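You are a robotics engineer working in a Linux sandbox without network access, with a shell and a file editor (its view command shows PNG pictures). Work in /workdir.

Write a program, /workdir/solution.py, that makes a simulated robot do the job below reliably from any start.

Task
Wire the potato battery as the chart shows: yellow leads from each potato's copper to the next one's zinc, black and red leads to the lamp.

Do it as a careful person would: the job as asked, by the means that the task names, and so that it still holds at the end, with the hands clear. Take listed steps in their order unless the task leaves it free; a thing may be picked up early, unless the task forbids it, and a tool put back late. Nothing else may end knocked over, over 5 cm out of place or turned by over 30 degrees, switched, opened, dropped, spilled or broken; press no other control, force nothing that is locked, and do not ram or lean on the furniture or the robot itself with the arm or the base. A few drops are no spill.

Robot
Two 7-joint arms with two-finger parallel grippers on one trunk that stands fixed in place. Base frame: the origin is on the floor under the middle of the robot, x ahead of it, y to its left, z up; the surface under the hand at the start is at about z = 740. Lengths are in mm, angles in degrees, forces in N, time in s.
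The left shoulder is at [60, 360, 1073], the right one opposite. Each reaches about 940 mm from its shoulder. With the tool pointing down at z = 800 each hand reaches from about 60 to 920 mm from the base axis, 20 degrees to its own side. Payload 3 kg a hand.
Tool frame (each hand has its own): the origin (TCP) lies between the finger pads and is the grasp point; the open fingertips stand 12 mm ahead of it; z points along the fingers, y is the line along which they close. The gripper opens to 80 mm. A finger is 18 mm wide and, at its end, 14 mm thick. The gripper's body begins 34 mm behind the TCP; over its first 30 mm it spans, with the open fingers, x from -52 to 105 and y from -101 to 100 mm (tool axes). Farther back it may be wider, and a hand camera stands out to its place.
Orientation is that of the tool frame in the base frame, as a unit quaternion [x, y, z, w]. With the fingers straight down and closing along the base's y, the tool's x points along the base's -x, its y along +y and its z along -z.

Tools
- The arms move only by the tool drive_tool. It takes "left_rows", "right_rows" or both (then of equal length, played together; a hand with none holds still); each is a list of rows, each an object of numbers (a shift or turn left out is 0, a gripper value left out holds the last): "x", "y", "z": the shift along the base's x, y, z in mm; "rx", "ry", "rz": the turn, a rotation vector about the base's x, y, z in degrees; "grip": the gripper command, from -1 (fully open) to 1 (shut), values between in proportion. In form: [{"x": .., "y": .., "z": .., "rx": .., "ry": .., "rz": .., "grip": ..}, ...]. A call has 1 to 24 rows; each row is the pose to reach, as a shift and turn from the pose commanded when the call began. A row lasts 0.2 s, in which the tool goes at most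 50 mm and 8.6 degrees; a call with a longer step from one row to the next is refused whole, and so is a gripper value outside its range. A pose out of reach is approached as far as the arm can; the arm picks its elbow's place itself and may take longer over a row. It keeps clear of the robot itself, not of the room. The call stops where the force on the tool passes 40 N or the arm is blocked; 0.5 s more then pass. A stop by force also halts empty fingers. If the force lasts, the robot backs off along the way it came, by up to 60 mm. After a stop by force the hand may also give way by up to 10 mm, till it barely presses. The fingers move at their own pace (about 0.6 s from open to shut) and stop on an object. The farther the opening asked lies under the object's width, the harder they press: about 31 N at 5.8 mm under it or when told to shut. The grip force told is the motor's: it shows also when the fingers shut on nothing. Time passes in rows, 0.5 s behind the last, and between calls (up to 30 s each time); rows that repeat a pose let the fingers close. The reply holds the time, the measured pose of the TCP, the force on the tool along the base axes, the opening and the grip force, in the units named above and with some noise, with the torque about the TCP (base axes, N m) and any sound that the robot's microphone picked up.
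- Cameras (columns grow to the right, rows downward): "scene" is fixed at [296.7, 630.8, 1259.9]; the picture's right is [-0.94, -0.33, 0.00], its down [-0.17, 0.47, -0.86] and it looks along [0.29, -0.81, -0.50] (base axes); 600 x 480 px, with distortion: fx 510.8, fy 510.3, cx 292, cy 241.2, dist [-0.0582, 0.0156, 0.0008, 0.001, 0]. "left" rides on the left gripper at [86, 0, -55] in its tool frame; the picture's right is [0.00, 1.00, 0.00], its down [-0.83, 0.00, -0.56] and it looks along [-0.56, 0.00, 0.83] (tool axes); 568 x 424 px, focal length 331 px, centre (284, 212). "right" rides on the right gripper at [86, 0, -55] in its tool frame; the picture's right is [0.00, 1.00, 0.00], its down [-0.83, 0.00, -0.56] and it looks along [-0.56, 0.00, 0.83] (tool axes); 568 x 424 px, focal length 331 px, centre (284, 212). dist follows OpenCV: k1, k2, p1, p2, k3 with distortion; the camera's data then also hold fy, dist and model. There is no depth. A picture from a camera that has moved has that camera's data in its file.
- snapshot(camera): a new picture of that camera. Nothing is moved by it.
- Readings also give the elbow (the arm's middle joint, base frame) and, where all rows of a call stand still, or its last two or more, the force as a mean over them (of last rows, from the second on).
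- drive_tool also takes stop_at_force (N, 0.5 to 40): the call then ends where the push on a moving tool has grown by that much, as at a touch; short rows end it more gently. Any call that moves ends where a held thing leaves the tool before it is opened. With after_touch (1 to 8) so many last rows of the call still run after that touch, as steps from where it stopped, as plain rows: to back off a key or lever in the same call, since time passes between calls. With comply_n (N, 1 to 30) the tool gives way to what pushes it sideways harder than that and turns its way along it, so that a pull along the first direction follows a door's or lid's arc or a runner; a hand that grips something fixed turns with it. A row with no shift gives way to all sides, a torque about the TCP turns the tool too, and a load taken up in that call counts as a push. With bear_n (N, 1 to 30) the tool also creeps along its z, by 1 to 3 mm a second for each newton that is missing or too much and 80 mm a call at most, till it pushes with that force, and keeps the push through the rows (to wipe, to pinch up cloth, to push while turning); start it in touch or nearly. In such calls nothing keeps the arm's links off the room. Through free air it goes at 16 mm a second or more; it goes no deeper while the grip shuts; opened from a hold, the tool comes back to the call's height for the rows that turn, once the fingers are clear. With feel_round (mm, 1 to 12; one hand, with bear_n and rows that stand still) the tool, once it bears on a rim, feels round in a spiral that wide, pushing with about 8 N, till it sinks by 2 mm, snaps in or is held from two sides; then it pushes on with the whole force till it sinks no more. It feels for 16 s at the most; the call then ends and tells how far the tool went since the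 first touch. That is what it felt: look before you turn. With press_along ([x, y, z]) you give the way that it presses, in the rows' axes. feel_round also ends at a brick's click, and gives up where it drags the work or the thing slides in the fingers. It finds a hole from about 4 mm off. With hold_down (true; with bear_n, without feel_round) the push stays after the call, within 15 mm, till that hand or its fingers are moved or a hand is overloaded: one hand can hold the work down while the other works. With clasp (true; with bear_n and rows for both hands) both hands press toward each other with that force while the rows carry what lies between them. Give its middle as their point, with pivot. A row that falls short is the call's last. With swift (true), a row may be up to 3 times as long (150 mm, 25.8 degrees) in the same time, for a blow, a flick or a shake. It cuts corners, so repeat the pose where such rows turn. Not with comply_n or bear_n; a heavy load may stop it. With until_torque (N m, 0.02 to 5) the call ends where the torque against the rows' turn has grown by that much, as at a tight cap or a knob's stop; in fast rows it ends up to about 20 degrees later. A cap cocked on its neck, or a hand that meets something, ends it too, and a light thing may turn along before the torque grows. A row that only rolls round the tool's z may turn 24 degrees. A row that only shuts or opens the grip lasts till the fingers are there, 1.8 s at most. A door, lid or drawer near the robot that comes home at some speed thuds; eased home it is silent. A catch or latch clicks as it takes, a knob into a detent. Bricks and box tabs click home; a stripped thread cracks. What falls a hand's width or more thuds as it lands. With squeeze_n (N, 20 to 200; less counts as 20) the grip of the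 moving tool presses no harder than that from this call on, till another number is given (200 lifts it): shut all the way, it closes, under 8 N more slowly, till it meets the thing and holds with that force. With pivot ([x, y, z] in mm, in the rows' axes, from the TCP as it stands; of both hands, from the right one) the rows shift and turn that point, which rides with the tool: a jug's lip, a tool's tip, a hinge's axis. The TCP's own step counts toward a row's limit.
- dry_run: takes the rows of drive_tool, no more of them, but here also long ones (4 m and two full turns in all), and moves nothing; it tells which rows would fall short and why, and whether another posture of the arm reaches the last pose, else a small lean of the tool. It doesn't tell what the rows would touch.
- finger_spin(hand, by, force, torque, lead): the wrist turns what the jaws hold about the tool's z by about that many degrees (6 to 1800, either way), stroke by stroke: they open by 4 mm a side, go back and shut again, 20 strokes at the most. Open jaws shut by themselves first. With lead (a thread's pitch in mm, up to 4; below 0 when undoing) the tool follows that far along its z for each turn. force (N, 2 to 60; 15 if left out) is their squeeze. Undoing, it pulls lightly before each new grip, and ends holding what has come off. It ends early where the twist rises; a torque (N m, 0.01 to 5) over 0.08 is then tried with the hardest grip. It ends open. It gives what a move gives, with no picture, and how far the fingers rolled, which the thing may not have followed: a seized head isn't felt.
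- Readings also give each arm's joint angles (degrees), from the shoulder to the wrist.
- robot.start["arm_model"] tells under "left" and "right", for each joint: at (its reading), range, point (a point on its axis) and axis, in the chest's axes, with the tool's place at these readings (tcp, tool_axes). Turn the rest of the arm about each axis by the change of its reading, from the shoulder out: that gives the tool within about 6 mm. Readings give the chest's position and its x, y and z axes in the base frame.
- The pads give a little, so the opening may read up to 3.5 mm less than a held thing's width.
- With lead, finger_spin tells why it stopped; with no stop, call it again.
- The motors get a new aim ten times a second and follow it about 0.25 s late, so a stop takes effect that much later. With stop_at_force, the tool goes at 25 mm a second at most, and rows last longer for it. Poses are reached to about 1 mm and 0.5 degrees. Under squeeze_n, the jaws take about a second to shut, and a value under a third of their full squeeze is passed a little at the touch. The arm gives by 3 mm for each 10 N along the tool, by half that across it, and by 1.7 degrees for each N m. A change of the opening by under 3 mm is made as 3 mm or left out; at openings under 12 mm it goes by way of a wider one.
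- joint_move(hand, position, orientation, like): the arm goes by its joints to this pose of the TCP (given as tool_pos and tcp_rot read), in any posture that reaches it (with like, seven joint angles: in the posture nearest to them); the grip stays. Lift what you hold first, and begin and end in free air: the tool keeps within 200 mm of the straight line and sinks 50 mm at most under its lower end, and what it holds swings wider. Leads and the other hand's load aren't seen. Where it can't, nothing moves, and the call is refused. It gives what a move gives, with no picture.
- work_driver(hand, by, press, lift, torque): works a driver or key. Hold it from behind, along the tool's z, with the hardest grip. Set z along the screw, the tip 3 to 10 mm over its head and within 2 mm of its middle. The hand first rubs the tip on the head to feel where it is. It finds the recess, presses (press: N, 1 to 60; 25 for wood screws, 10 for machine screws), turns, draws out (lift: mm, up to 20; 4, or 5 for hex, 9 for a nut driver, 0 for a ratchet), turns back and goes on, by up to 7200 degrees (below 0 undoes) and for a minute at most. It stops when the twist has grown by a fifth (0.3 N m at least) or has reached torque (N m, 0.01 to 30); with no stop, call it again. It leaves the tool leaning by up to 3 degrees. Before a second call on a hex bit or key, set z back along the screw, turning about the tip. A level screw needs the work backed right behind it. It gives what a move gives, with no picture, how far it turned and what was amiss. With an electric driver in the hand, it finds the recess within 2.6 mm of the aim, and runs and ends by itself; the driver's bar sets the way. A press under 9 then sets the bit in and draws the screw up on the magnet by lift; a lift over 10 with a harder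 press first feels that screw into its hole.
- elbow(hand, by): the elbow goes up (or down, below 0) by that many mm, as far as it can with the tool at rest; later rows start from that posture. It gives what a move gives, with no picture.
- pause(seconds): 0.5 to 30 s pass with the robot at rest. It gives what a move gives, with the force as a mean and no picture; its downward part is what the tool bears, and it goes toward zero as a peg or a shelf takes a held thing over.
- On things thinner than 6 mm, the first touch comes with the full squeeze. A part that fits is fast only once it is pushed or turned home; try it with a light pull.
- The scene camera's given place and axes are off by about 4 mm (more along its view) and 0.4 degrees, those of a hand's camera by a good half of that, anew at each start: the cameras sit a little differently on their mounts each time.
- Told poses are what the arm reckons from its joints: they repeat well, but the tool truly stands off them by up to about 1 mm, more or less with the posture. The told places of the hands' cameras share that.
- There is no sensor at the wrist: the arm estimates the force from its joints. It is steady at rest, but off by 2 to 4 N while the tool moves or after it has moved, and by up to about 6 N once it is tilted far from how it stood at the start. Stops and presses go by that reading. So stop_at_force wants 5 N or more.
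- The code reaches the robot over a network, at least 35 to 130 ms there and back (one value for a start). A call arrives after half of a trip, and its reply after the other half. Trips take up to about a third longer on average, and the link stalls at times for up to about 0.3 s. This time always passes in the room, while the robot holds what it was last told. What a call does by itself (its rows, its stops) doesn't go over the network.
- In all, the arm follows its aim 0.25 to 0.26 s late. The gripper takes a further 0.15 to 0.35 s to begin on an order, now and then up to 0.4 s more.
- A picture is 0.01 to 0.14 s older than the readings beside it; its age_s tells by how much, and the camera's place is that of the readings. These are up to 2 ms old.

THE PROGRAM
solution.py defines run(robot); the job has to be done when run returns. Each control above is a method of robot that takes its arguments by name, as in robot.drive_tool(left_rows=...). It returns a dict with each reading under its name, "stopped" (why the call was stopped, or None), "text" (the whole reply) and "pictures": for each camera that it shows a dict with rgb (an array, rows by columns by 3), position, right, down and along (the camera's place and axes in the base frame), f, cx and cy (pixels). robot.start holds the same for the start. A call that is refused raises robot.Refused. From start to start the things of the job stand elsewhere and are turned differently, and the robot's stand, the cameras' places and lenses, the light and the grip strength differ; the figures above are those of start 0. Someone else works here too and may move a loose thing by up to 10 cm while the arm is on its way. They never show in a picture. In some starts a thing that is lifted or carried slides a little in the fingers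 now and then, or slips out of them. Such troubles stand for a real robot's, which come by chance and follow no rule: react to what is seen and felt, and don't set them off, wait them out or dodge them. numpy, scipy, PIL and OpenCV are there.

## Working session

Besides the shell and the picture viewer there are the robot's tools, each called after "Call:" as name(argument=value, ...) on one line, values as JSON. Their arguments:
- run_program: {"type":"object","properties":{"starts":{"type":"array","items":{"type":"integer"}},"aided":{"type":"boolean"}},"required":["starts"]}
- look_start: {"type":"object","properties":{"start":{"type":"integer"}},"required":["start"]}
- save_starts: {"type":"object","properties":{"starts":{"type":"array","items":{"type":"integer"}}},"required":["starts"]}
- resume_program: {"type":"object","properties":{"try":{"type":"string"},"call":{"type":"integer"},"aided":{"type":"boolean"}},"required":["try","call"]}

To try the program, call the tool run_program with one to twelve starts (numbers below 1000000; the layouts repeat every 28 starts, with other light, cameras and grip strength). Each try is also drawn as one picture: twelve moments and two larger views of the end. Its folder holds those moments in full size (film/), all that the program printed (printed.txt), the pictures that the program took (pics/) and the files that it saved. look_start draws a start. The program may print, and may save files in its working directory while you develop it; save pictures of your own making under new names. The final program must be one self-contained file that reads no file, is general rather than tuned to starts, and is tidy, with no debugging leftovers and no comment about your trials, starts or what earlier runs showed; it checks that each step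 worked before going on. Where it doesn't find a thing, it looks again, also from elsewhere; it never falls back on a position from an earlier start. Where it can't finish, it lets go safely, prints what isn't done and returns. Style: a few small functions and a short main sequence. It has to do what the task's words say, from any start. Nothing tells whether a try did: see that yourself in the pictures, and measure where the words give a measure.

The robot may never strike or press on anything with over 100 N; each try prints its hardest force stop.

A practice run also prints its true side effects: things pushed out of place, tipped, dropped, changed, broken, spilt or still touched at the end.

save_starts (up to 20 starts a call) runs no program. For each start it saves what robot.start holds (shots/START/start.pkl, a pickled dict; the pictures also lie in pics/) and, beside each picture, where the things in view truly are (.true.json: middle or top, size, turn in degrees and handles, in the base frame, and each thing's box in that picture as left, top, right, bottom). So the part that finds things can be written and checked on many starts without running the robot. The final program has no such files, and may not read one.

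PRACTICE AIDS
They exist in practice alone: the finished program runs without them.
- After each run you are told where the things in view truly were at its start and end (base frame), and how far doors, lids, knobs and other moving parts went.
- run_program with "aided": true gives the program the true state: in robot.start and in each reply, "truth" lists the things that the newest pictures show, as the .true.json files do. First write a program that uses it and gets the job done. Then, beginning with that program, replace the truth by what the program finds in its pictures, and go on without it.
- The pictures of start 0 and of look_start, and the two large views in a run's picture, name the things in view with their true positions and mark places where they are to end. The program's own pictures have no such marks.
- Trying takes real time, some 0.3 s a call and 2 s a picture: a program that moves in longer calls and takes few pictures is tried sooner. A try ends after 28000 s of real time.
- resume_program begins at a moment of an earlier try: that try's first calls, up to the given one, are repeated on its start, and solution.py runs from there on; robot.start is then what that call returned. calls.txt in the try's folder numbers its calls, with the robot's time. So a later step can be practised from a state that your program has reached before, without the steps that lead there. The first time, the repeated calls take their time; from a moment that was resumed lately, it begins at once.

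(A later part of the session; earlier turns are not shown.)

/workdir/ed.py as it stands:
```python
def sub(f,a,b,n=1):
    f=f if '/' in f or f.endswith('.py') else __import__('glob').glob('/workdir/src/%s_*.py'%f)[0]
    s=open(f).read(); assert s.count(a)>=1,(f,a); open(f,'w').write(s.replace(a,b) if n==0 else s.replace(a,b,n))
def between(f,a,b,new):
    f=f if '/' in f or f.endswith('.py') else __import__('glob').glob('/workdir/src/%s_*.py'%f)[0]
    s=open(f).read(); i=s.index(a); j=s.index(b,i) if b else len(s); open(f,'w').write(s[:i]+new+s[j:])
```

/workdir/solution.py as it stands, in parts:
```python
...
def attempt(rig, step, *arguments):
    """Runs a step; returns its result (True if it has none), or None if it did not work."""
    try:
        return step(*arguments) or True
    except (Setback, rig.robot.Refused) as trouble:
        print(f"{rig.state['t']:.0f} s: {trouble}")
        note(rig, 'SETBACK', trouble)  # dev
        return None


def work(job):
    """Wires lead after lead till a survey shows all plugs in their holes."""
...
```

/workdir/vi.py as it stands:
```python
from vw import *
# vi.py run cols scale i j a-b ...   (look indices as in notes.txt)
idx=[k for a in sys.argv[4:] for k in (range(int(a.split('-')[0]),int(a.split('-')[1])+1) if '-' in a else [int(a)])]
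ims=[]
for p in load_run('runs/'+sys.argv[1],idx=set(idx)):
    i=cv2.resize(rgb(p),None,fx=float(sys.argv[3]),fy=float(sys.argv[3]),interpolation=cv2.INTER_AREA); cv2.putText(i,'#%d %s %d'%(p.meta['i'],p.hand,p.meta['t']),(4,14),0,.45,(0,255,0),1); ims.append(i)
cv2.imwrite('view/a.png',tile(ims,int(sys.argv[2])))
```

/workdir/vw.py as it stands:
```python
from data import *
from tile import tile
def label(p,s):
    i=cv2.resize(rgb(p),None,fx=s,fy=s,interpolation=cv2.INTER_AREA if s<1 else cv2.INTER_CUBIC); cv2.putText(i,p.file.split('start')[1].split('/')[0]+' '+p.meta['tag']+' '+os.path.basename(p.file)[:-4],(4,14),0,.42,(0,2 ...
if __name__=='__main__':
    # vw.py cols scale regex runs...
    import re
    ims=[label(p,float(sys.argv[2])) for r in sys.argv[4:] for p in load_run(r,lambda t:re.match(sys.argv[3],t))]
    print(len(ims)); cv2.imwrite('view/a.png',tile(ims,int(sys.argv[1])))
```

```bash
cd /workdir && grep -h "passed its limit" runs/0[23]*/calls.txt | head -5; tail -5 runs/038_start247/printed.txt; head -5 runs/038_start247/calls.txt | cut -c1-300; for r in runs/0[23]*_start*; do [ -f $r/notes.txt ] && grep -B1 "passed its limit" $r/notes.txt | grep -v "^--" | sed "s|^|${r#runs/} |" | cut -c1-150; done | head -70
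```

```text
1333 s: the lead got caught or slipped as it was lifted
1414 s: the fingers met something
1530 s: no plug was seen hanging clear
1910 s: a move fell short (out of reach)
END 14 2855.8
1 1.6 s drive_tool
2 1.7 s snapshot
3 1.8 s snapshot
4 3.9 s drive_tool
5 4.0 s snapshot
031_start40  215 #66 SETBACK no plug was seen hanging clear
031_start40  223 #66 STOP stopped (right hand): the force on the tool passed its limit at 56 N ( [1 -3.2 -0.9] [0.1 4.8 -0.6]
031_start40  256 #66 STOP stopped (right hand): the force on the tool passed its limit at 53 N ( [0.6 -0.6 -0.6] [-6.3 8 2]
031_start40  267 #66 STOP stopped in row 3 (right hand): the force on the tool passed its limit  [-0.1 -1 -0.6] [2.1 0.9 0.7]
032_start117  373 #108 GRASP yellow left ['left', 'right'] None [103 225 -30] -27 o32
032_start117  404 #109 STOP stopped in row 1 (left hand): the force on the tool passed its limit a [1.4 0.2 0] [1.5 -1.1 -0.6]
034_start141  899 #214 behind 0.34 0.4 [-10.9 5.8 12] 0.79 
034_start141  908 #214 STOP stopped (right hand): the force on the tool passed its limit at 40 N ( [1.2 1 0.4] [0.7 2.7 2.3]
034_start141 right_tcp_rot: [0.6 [34.7 10.6 -18.7] [-30.5 -8 17.2]
034_start141  915 #218 STOP stopped in row 1 (left hand): the force on the tool passed its limit a [2.4 4 -0.8] [-0.7 3.4 0.4]
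034_start141  915 #218 SETBACK a move fell short (stopped in row 1 (left hand): the force on the tool passed its limit at 49 N (the readings are from 
034_start143 2015 #498 GRASP yellow right ['right'] copper [-93 83 -14] 112.7 o44
034_start143 2050 #499 STOP stopped in row 1 (right hand): the force on the tool passed its limit  [-1.6 0 -0.3] [-2.1 0.6 -0.5]
034_start151 1316 #320 GRASP yellow left ['left'] zinc [-108 -11 -41] 319.8 o66
034_start151 1354 #321 STOP stopped in row 1 (left hand): the force on the tool passed its limit a [-0.9 0 -1.4] [-0.5 0.1 2.7]
034_start151 chest axes: [[1.0, 0. [0 2.4 -1.6] [-4.9 -7.9 33.2]
034_start151 2148 #517 STOP stopped in row 3 (right hand): the force on the tool passed its limit  [-0.4 2 -3.4] [-0.9 -3 7.5]
034_start151 2148 #517 SETBACK a move fell short (stopped in row 3 (right hand): the force on the tool passed its limit at 46 N (the readings are from
034_start155 chest axes: [[1.0, 0 [3.2 7.3 -25.6] [-0.8 -9.3 23.8]
034_start155 2296 #501 STOP stopped in row 3 (right hand): the force on the tool passed its limit  [-0.5 5 -3.8] [0.9 -4.5 0.1]
034_start155 2296 #501 SETBACK a move fell short (stopped in row 3 (right hand): the force on the tool passed its limit at 40 N (the readings are from
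035_start168 1929 #433 stands black socket 0.71 1
035_start168 1963 #433 STOP stopped in row 2 (left hand): the force on the tool passed its limit a [-1 3.9 9.5] [2 0.8 0.1]
035_start172 3464 #973 GRASP red right ['left'] red [19 -60 -8] 401.4 o65
035_start172 3491 #974 STOP stopped in row 1 (right hand): the force on the tool passed its limit  [0.2 0.4 0.4] [-0.4 0.9 0.6]
035_start181  289 #92 GRASP yellow right ['left', 'right'] None [61 -197 -19] -37 o13
035_start181  333 #93 STOP stopped in row 9 (right hand): the force on the tool passed its limit  [4.1 0 0.4] [0.7 2.7 -0.7]
035_start188  251 #82 GRASP yellow right ['left', 'right'] None [-38 -183 -18] -16.1 o13
035_start188  292 #83 STOP stopped in row 9 (right hand): the force on the tool passed its limit  [2.3 0.2 2.8] [1.8 -0.2 -0.3]
035_start195 3736 #890 near copper 0.75 0.52 [0.41 0.89 -0.18] [-0.91 0.41 -0.05] 
035_start195 3741 #890 STOP stopped in row 12 (left hand): the force on the tool passed its limit  [3.3 -0.8 -0.7] [-0.4 -0.4 -2.8]
035_start195 3741 #890 SETBACK a move fell short (stopped in row 12 (left hand): the force on the tool passed its limit at 42 N (the readings are from
035_start195 right_tcp_rot: [- [-0.2 0.8 -6.9] [2.6 -1.1 1.2]
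035_start195 4106 #976 STOP stopped in row 1 (left hand): the force on the tool passed its limit a [-0.8 1 -1.7] [-1.6 -2.9 -7.6]
035_start195 4106 #976 SETBACK a move fell short (stopped in row 1 (left hand): the force on the tool passed its limit at 46 N (the readings are from 
036_start198 1786 #411 GRASP red left ['left', 'right'] None [-167 329 -44] 31.5 o13
036_start198 1814 #412 STOP stopped in row 9 (left hand): the force on the tool passed its limit a [-0.1 0.2 0.6] [-1 -0.5 0.1]
036_start201  242 #82 GRASP yellow left ['left', 'right'] None [102 226 -30] -91.4 o32
036_start201  276 #83 STOP stopped in row 1 (left hand): the force on the tool passed its limit a [1.4 1.2 0.2] [-0.3 0.3 -1.2]
036_start201  328 #106 GRASP yellow left ['left', 'right'] None [102 225 -30] -15.5 o32
036_start201  363 #107 STOP stopped in row 1 (left hand): the force on the tool passed its limit a [-0.2 0.8 0.8] [-0.9 -0.5 -1.8]
036_start204  182 #78 GRASP yellow right ['left', 'right'] None [107 1 -20] -197.1 o13
036_start204  219 #79 STOP stopped in row 1 (right hand): the force on the tool passed its limit  [1.6 2 -1.5] [0 0.6 0]
036_start204  266 #102 GRASP yellow right ['left', 'right'] None [102 -158 -24] -188.9 o13
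036_start204  301 #103 STOP stopped in row 1 (right hand): the force on the tool passed its limit  [0.8 2.2 1.2] [0.2 -0.8 -0.3]
036_start213   96 #53 GRASP yellow right ['left', 'right'] None [101 -100 -20] -202.5 o13
036_start213  136 #54 STOP stopped in row 1 (right hand): the force on the tool passed its limit  [-0.4 -0.1 -1.6] [-0.1 -1.1 1.8]
036_start213  594 #161 STOP stopped in row 9 (right hand): the force on the tool changed by as muc [0.6 -0.1 -0.5] [-2.1 -0.5 -1.7]
036_start213  594 #161 STOP stopped in row 1 (right hand): the force on the tool passed its limit  [1.1 -1.2 -0.8] [-1.1 -0.9 0.2]
036_start218  103 #53 GRASP yellow right ['left', 'right'] None [108 -101 -22] -199.6 o13
036_start218  144 #54 STOP stopped in row 1 (right hand): the force on the tool passed its limit  [-1.5 0.2 0] [-0.4 0.6 1.5]
036_start218  192 #77 GRASP yellow right ['left', 'right'] None [93 -110 -18] -158.1 o32
036_start218  229 #78 STOP stopped in row 6 (right hand): the force on the tool passed its limit  [-1.1 0.2 -0.8] [1.5 0.3 1.7]
036_start218 1304 #284 eased 0 [0.4 2.8 4.4]
036_start218 1322 #284 STOP stopped in row 2 (right hand): the force on the tool passed its limit  [-4 0.7 -0.8] [-1.1 -1.6 4.6]
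036_start218 2299 #482 GRASP red left ['left', 'right'] None [-187 269 -44] 31.5 o13
036_start218 2327 #483 STOP stopped in row 1 (left hand): the force on the tool passed its limit a [-2.9 -1 -1.2] [0.8 0.9 0.9]
036_start219  701 #169 STOP stopped in row 8 (right hand): the force on the tool changed by as muc [0.6 0.7 0.7] [-1.3 0.7 0.7]
036_start219  704 #169 STOP stopped in row 1 (right hand): the force on the tool passed its limit  [1.5 0.9 0.2] [-1.6 0.1 3.1]
038_start241  103 #53 GRASP yellow right ['left', 'right'] None [101 -100 -20] -202 o13
038_start241  146 #54 STOP stopped in row 1 (right hand): the force on the tool passed its limit  [0.3 -0.8 -2.1] [0.4 -1 0.8]
038_start241  298 #102 GRASP yellow right ['left', 'right'] None [90 -112 -19] -180.1 o21
038_start241  337 #103 STOP stopped in row 1 (right hand): the force on the tool passed its limit  [0.8 1.3 -1.8] [1.3 0.4 1.4]
038_start247 1409 #335 STOP stopped in row 9 (right hand): the force on the tool changed by as muc [0.7 1.8 -1.2] [2 -0.2 1.3]
038_start247 1412 #335 STOP stopped in row 1 (right hand): the force on the tool passed its limit  [0.4 1.8 -0.8] [1.8 -0.9 -0.5]
```

```bash
cd /workdir && python vi.py 038_start222 3 1.0 395 398 451; cp view/a.png view/b.png; grep -n "passed its limit" -B3 -A3 runs/038_start247/notes.txt runs/036_start218/notes.txt | cut -c1-200
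```

```text
runs/038_start247/notes.txt-163-1377 #334 stands 4Zn 0.61 -2
runs/038_start247/notes.txt-164-1377 #334 GRASP yellow right ['right'] None [-102 47 -20] 9.8 o13
runs/038_start247/notes.txt-165-1409 #335 STOP stopped in row 9 (right hand): the force on the tool changed by as muc [0.7 1.8 -1.2] [2 -0.2 1.3]
runs/038_start247/notes.txt:166:1412 #335 STOP stopped in row 1 (right hand): the force on the tool passed its limit  [0.4 1.8 -0.8] [1.8 -0.9 -0.5]
runs/038_start247/notes.txt-167-1414 #335 SETBACK the fingers met something
runs/038_start247/notes.txt-168-1459 #358 drift [-34 -37 4 154 3 64 -32] [-35 -37 5 153 4 64 -33]
runs/038_start247/notes.txt-169-1461 #358 plain [-30 -37 1 153 1 63 -30] [-30 -37 1 154 1 63 -30] [-0.1 0.4 -0.3] [-0.3 -0.3 -0.1]
--
runs/036_start218/notes.txt-2- 103 #53 plain [-30 -37 0 154 0 63 -30] [-30 -37 0 153 0 64 -30] [-0.4 0.4 0.3] [-0.4 -0.1 -0.3]
runs/036_start218/notes.txt-3- 103 #53 board [-0.42 -0.15 0.06] -1.6
runs/036_start218/notes.txt-4- 103 #53 GRASP yellow right ['left', 'right'] None [108 -101 -22] -199.6 o13
runs/036_start218/notes.txt:5: 144 #54 STOP stopped in row 1 (right hand): the force on the tool passed its limit  [-1.5 0.2 0] [-0.4 0.6 1.5]
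runs/036_start218/notes.txt-6- 145 #54 SETBACK the fingers met something
runs/036_start218/notes.txt-7- 189 #77 drift [-30 -36 1 153 1 64 -30] [-35 -37 6 154 3 63 -33]
runs/036_start218/notes.txt-8- 192 #77 plain [-30 -37 1 154 0 63 -30] [-30 -37 1 154 0 63 -30] [0.3 0.3 -0.6] [-0.3 -0.5 0.7]
runs/036_start218/notes.txt-9- 192 #77 board [-0.44 -0.01 0.08] -1.6
runs/036_start218/notes.txt-10- 192 #77 GRASP yellow right ['left', 'right'] None [93 -110 -18] -158.1 o32
runs/036_start218/notes.txt:11: 229 #78 STOP stopped in row 6 (right hand): the force on the tool passed its limit  [-1.1 0.2 -0.8] [1.5 0.3 1.7]
runs/036_start218/notes.txt-12- 232 #78 closed 0.3 [-0.6 -1.5 5.1]
runs/036_start218/notes.txt-13- 262 #83 hang copper 0.87 [5 -16 -251] 23 zinc 0.92 [-7 12 -94] 16 [62, 0, 0]
runs/036_start218/notes.txt-14- 268 #86 near copper 0.81 0.69 [-0.02 0.35 -0.94] [-0.14 -0.93 -0.34] 
--
runs/036_start218/notes.txt-115-1296 #284 probe 10 9.8 0 [-2.6 -2.5 4.4]
runs/036_start218/notes.txt-116-1304 #284 push False 811.4 [-2.6 -0.5 25.4]
runs/036_start218/notes.txt-117-1304 #284 eased 0 [0.4 2.8 4.4]
runs/036_start218/notes.txt:118:1322 #284 STOP stopped in row 2 (right hand): the force on the tool passed its limit  [-4 0.7 -0.8] [-1.1 -1.6 4.6]
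runs/036_start218/notes.txt-119-1322 #284 push True 826.8 [-1.1 -1.6 4.6]
runs/036_start218/notes.txt-120-1323 #284 eased 0 [-2.6 -1.8 8.2]
runs/036_start218/notes.txt-121-1329 #285 SEATED 3Cu
--
runs/036_start218/notes.txt-263-2299 #482 stands 1Zn 0.7 -1
runs/036_start218/notes.txt-264-2299 #482 stands black socket 0.7 0
runs/036_start218/notes.txt-265-2299 #482 GRASP red left ['left', 'right'] None [-187 269 -44] 31.5 o13
runs/036_start218/notes.txt:266:2327 #483 STOP stopped in row 1 (left hand): the force on the tool passed its limit a [-2.9 -1 -1.2] [0.8 0.9 0.9]
runs/036_start218/notes.txt-267-2328 #483 SETBACK the fingers met something
runs/036_start218/notes.txt-268-2375 #506 drift [-31 -37 1 154 1 64 -30] [-36 -37 5 153 4 64 -33]
runs/036_start218/notes.txt-269-2377 #506 plain [-31 -37 1 153 1 64 -30] [-30 -37 0 153 1 64 -30] [-0.1 -0.7 0.3] [0 -0.3 0]
```

View /workdir/view/b.png

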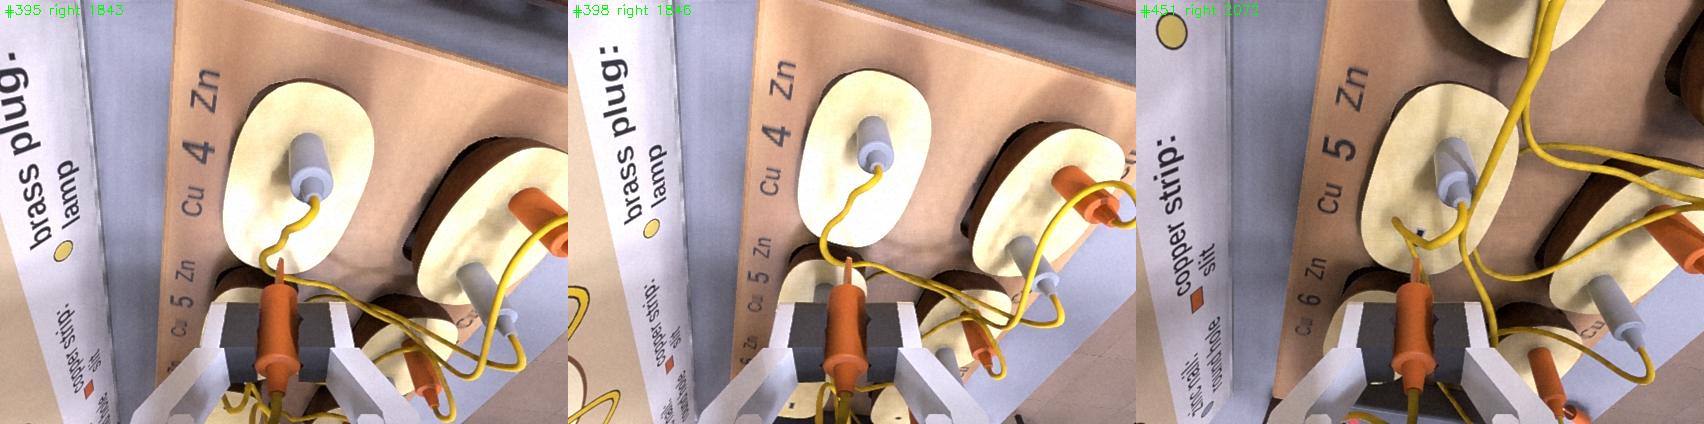

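```bash
cd /workdir && for r in runs/03[268]_start*; do grep -c "pop" $r/notes.txt | tr '\n' ' '; done; echo; grep -B14 -A8 "pop" runs/038_start214/notes.txt | cut -c1-150; echo; grep -B14 -A8 "pop" runs/036_start202/notes.txt | cut -c1-150
```

```text
1 0 0 0 0 0 0 0 0 0 0 0 0 0 1 0 1 0 1 2 0 0 0 0 1 0 0 0 0 0 0 0 0 0 0 0 
2047 #469 probe 8 6.5 0 [0.1 -1.8 4.4]
2048 #469 probe 10 7.7 0 [-0.5 -1.1 6.8]
2054 #469 push True 813.5 [-1 1.1 14.1]
2055 #469 eased -0.3 [1 3.2 6.3]
2060 #470 SEATED 5Cu
2074 #473 behind 0.85 0.6 [-12.9 1.13 -1.6] -0.03 
2083 #473 taken 12.1 [0.24 0 10.8] 0.01 [0 0 0]
2092 #474 hold right 12.1 0.67 [0.26 -0.13 10.9] 0.02 
2092 #475 sight [0.21 0.12 -0]
2096 #475 probe 6 5 0 [1.7 -0.9 2.3]
2097 #475 probe 8 6.3 0 [0.9 -1.3 4.5]
2098 #475 probe 10 7.5 0 [0.7 -2.1 5.5]
2108 #475 push True 808.7 [-0.5 2 22.1]
2109 #475 eased 0.1 [1.2 3.8 1.8]
2113 #475 SOUND heard: pop
2114 #476 SEATED 6Zn
2161 #497 drift [-32 -37 2 153 2 63 -31] [-36 -37 6 154 4 64 -33]
2164 #497 plain [-30 -37 1 153 0 64 -30] [-31 -37 2 153 1 64 -30] [0.4 -0.5 0.2] [0 0.4 0.1]
2164 #497 board [-0.13 -0.57 -0.04] -1.16
2164 #497 stands 1Cu 1 0
2164 #497 stands 2Zn 0.47 1
2164 #497 stands 2Cu 0.98 1
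2164 #497 stands 3Zn 0.61 -1

 525 #134 probe 8 6.2 0 [-2.3 -3.8 5.9]
 526 #134 probe 10 8.6 0 [-2 -3.2 5.2]
 533 #134 push True 810.2 [-1.4 -2.5 14.3]
 534 #134 eased 0 [-0.8 -2.3 3.8]
 539 #135 SEATED 3Zn
 552 #138 behind 0.91 0.64 [-13 0.72 -0.36] -0.02 
 566 #143 taken 12.2 [-0.08 0 10] 0 [-0.97 -0.23 -0.02]
 576 #144 hold right 12.2 0.7 [-0.67 -0.19 9.7] 0 
 576 #145 sight [-0.78 -0.44 0]
 581 #145 probe 6 5.2 0 [-0.1 -0.9 2.8]
 582 #145 probe 8 6.7 0 [-1.3 -0.7 5]
 583 #145 probe 10 8.8 0 [-0.7 -0.4 4.4]
 589 #145 push True 810.4 [-0.4 -1 7.8]
 590 #145 eased 0 [-2.1 -1.6 4.4]
 596 #145 SOUND heard: pop
 596 #146 SEATED 2Cu
 642 #167 drift [-30 -37 0 154 0 63 -30] [-37 -37 7 154 4 63 -34]
 644 #167 plain [-30 -37 0 153 0 63 -30] [-31 -37 2 154 1 63 -30] [0.3 -0.5 0.4] [0.2 -0.5 -0.1]
 644 #167 board [-0.06 -0.64 0.24] -1.46
 644 #167 stands 1Cu 0.93 0
 644 #167 stands 2Zn 0.36 -2
 644 #167 stands 2Cu 0.51 5
 644 #167 stands 3Zn 0.6 -1
```

```bash
cd /workdir && python vi.py 038_start214 2 1.0 475 476; cp view/a.png view/b.png; python vi.py 036_start202 2 1.0 145 146; python -c "
import cv2,numpy as np
cv2.imwrite('view/a.png',np.vstack([cv2.imread('view/b.png'),cv2.imread('view/a.png')]))"; grep -B3 -A2 "pop" runs/038_start2[0-9]*/notes.txt runs/036_start2*/notes.txt runs/032*/notes.txt | grep -v "214\|202" | cut -c1-150; awk '$2>2105 && $2<2116' runs/038_start214/calls.txt
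```

```text
--
--
runs/036_start208/notes.txt-2354 #531 probe 6 3 0 [-0.9 2.7 7.8]
runs/036_start208/notes.txt-2356 #531 probe 6 3.8 5 [-1.3 2.3 6.3]
runs/036_start208/notes.txt-2357 #531 probe 8 5.1 5 [-3.4 2.9 6.9]
runs/036_start208/notes.txt:2358 #531 SOUND heard: pop
runs/036_start208/notes.txt-2358 #531 probe 10 6 5 [-1.2 2 9.5]
runs/036_start208/notes.txt-2359 #531 probe 12 6.2 5 [-2.3 3.1 13.8]
--
runs/036_start212/notes.txt-1966 #434 probe 12 5.9 -5 [0 -0.2 9.2]
runs/036_start212/notes.txt-1967 #434 probe 14 6.4 -5 [-0.7 -0.1 10.7]
runs/036_start212/notes.txt-1968 #434 probe 16 7.7 -5 [-0.2 -1.3 11.9]
runs/036_start212/notes.txt:1971 #434 SOUND heard: pop
runs/036_start212/notes.txt-1971 #434 push False 816.4 [2.5 1.2 23.7]
runs/036_start212/notes.txt-1972 #434 eased 1.2 [0.2 2.2 5.1]
--
runs/036_start213/notes.txt- 874 #226 probe 8 4.9 -5 [-4.2 -0.4 7.5]
runs/036_start213/notes.txt- 875 #226 probe 10 6.5 -5 [-3.4 -2.3 9.9]
runs/036_start213/notes.txt- 876 #226 probe 12 7.9 -5 [-2.7 -2.4 10.4]
runs/036_start213/notes.txt: 878 #226 SOUND heard: pop
runs/036_start213/notes.txt- 880 #226 push False 815 [-1.3 -3.7 23.4]
runs/036_start213/notes.txt- 881 #226 eased -0.4 [0.4 0.8 2]
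runs/036_start213/notes.txt: 897 #226 SOUND heard: pop, snap
runs/036_start213/notes.txt- 897 #226 push True 827 [-3.6 -1.9 20.3]
runs/036_start213/notes.txt- 898 #226 eased 0.9 [-1.3 -2.6 6.5]
--
runs/032_start112/notes.txt-1330 #346 closed 0 [-0.5 1.3 0.3]
runs/032_start112/notes.txt-1336 #347 STOP stopped in row 3 (right hand): the force on the tool changed by as muc [-2.6 -0.3 0.6] [-0.4 -1.1 -2.7]
runs/032_start112/notes.txt-1336 #347 lift right t 1336.4 stopped in row 3 (right hand): the force [578.8, -130.8, 911.2] F [-0.4, -1.1, -2.7] w 0 []
runs/032_start112/notes.txt:1344 #348 SOUND heard: pop
runs/032_start112/notes.txt-1346 #348 SETBACK the lead got caught or slipped as it was lifted
runs/032_start112/notes.txt-1386 #371 drift [-30 -37 0 153 0 64 -30] [-38 -37 8 154 5 63 -34]
1540 2105.9 s drive_tool
1541 2106.9 s drive_tool
1542 2107.8 s drive_tool
1543 2108.8 s drive_tool
1544 2109.9 s drive_tool
1545 2111.2 s drive_tool
1546 2112.8 s drive_tool
1547 2114.1 s drive_tool
1548 2114.2 s snapshot
1549 2115.3 s drive_tool
```

View /workdir/view/a.png

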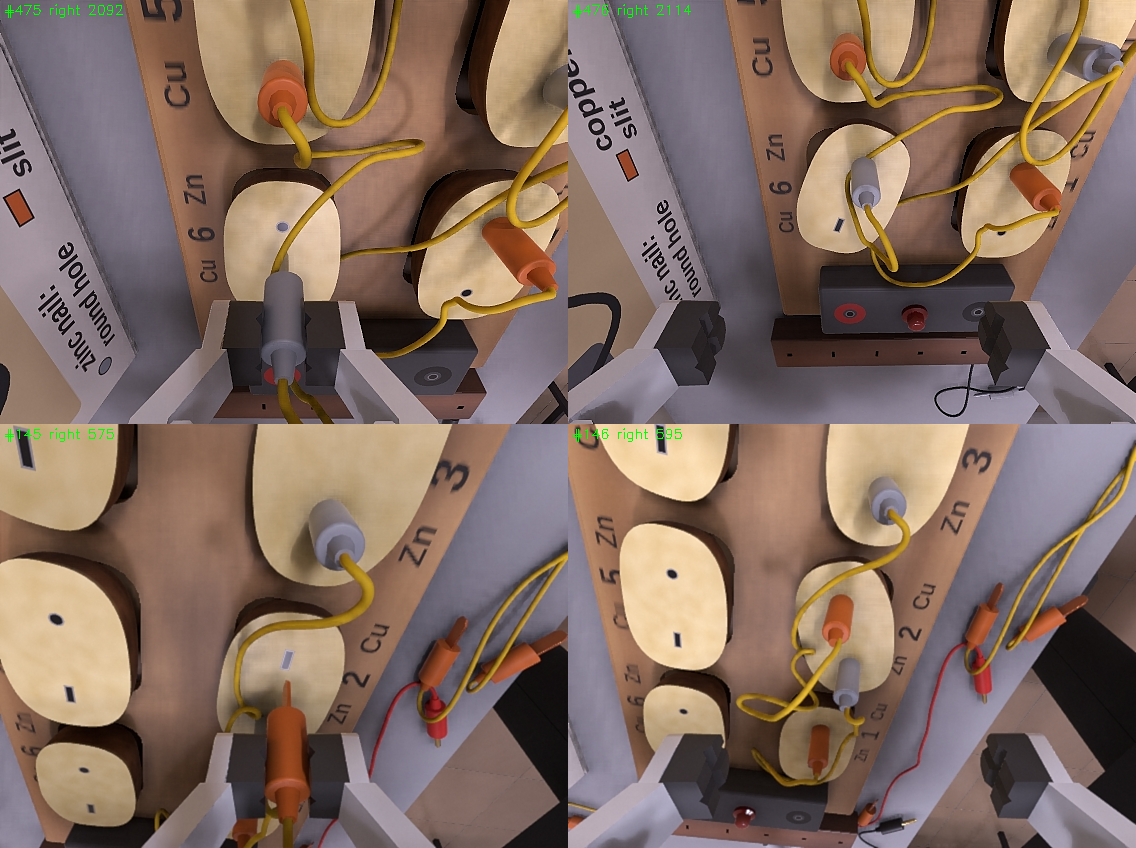

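```bash
cd /workdir && cat build.sh && cat > /tmp/e.py <<'E'
import sys; sys.path.insert(0,'/workdir')
from ed import *
sub('95','''    """Runs a step; returns its result (True if it has none), or None if it did not work."""''','''    """Runs a step; returns its result (True if it has none), or None if it did not work or its pictures gave nothing to fit."""''')
sub('95','except (Setback, rig.robot.Refused) as trouble:','except (Setback, rig.robot.Refused, ValueError, IndexError) as trouble:')
E
python /tmp/e.py; ./build.sh final; wc solution.py; python -m pyflakes solution.py 2>&1 | head; cat > /tmp/lint.py <<'E'
import ast,re,collections
s=open('/workdir/solution.py').read(); t=ast.parse(s)
names=collections.Counter(re.findall(r'[A-Za-z_]\w*',s))
for n in ast.walk(t):
    if isinstance(n,(ast.FunctionDef,ast.ClassDef)):
        if names[n.name]<2 and not n.name.startswith('__'): print('unused def',n.name)
    if isinstance(n,ast.FunctionDef):
        st={x.id for x in ast.walk(n) if isinstance(x,ast.Name) and isinstance(x.ctx,ast.Store)}|{a.arg for a in n.args.args}
        ld={x.id for x in ast.walk(n) if isinstance(x,ast.Name) and isinstance(x.ctx,ast.Load)}
        if st-ld-{'_','self'}: print('unused local',n.name,st-ld-{'_'})
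        if n.end_lineno-n.lineno>24: print('long',n.name,n.end_lineno-n.lineno)
for n in t.body:
    if isinstance(n,ast.Assign):
        for x in ast.walk(n):
            if isinstance(x,ast.Name) and isinstance(x.ctx,ast.Store) and names[x.id]<2: print('unused const',x.id)
    if isinstance(n,(ast.Import,ast.ImportFrom)):
        for a in n.names:
            if names[a.asname or a.name]<2: print('unused import',a.name)
attrs=collections.Counter(x.attr for x in ast.walk(t) if isinstance(x,ast.Attribute) and isinstance(x.ctx,ast.Load))
print({x.attr for x in ast.walk(t) if isinstance(x,ast.Attribute) and isinstance(x.ctx,ast.Store)}-set(attrs))
import builtins
defined={x.id for x in ast.walk(t) if isinstance(x,ast.Name) and isinstance(x.ctx,ast.Store)}|{x.arg for x in ast.walk(t) if isinstance(x,ast.arg)}|{x.name for x in ast.walk(t) if isinstance(x,(ast.FunctionDef,ast.ClassDef,ast.ExceptHandler))}|{a.asname or a.name for x in ast.walk(t) if isinstance(x,(ast.Import,ast.ImportFrom)) for a in x.names}|set(dir(builtins))
print('undefined',{x.id for x in ast.walk(t) if isinstance(x,ast.Name)}-defined)
print('max line',max(map(len,s.split('\n'))), sum(len(l)>140 for l in s.split('\n')))
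E
python /tmp/lint.py; grep -n "#" solution.py | grep -v -- "------"; grep -n "open(\|pickle\|os\.\|note(\|truth" solution.py
```

```text
#!/bin/bash
# build.sh dev | final
cd /workdir
if [ "$1" = final ]; then cat src/*.py | grep -v '# dev$' > solution.py
else (cat src/*.py; echo; echo; echo "import pickle"; sed -n '/^np.set_printoptions/,$p' devlib.py) > solution.py; fi
python -m pyflakes solution.py 2>/dev/null; python -c "import ast;ast.parse(open('solution.py').read())"; wc -l solution.py
2022 solution.py
  2022  13075 103301 solution.py
python3.13: No module named pyflakes
long calibrate 26
long sweep 25
set()
undefined set()
max line 146 8
1062:    # Where the target lies between the pads (aside, ahead), and what that costs.
```

```bash
cd /workdir && ls DROP STOP 2>&1; cp -r src src_039; cp solution.py final_039.py
```

```text
ls: cannot access 'DROP': No such file or directory
ls: cannot access 'STOP': No such file or directory
```

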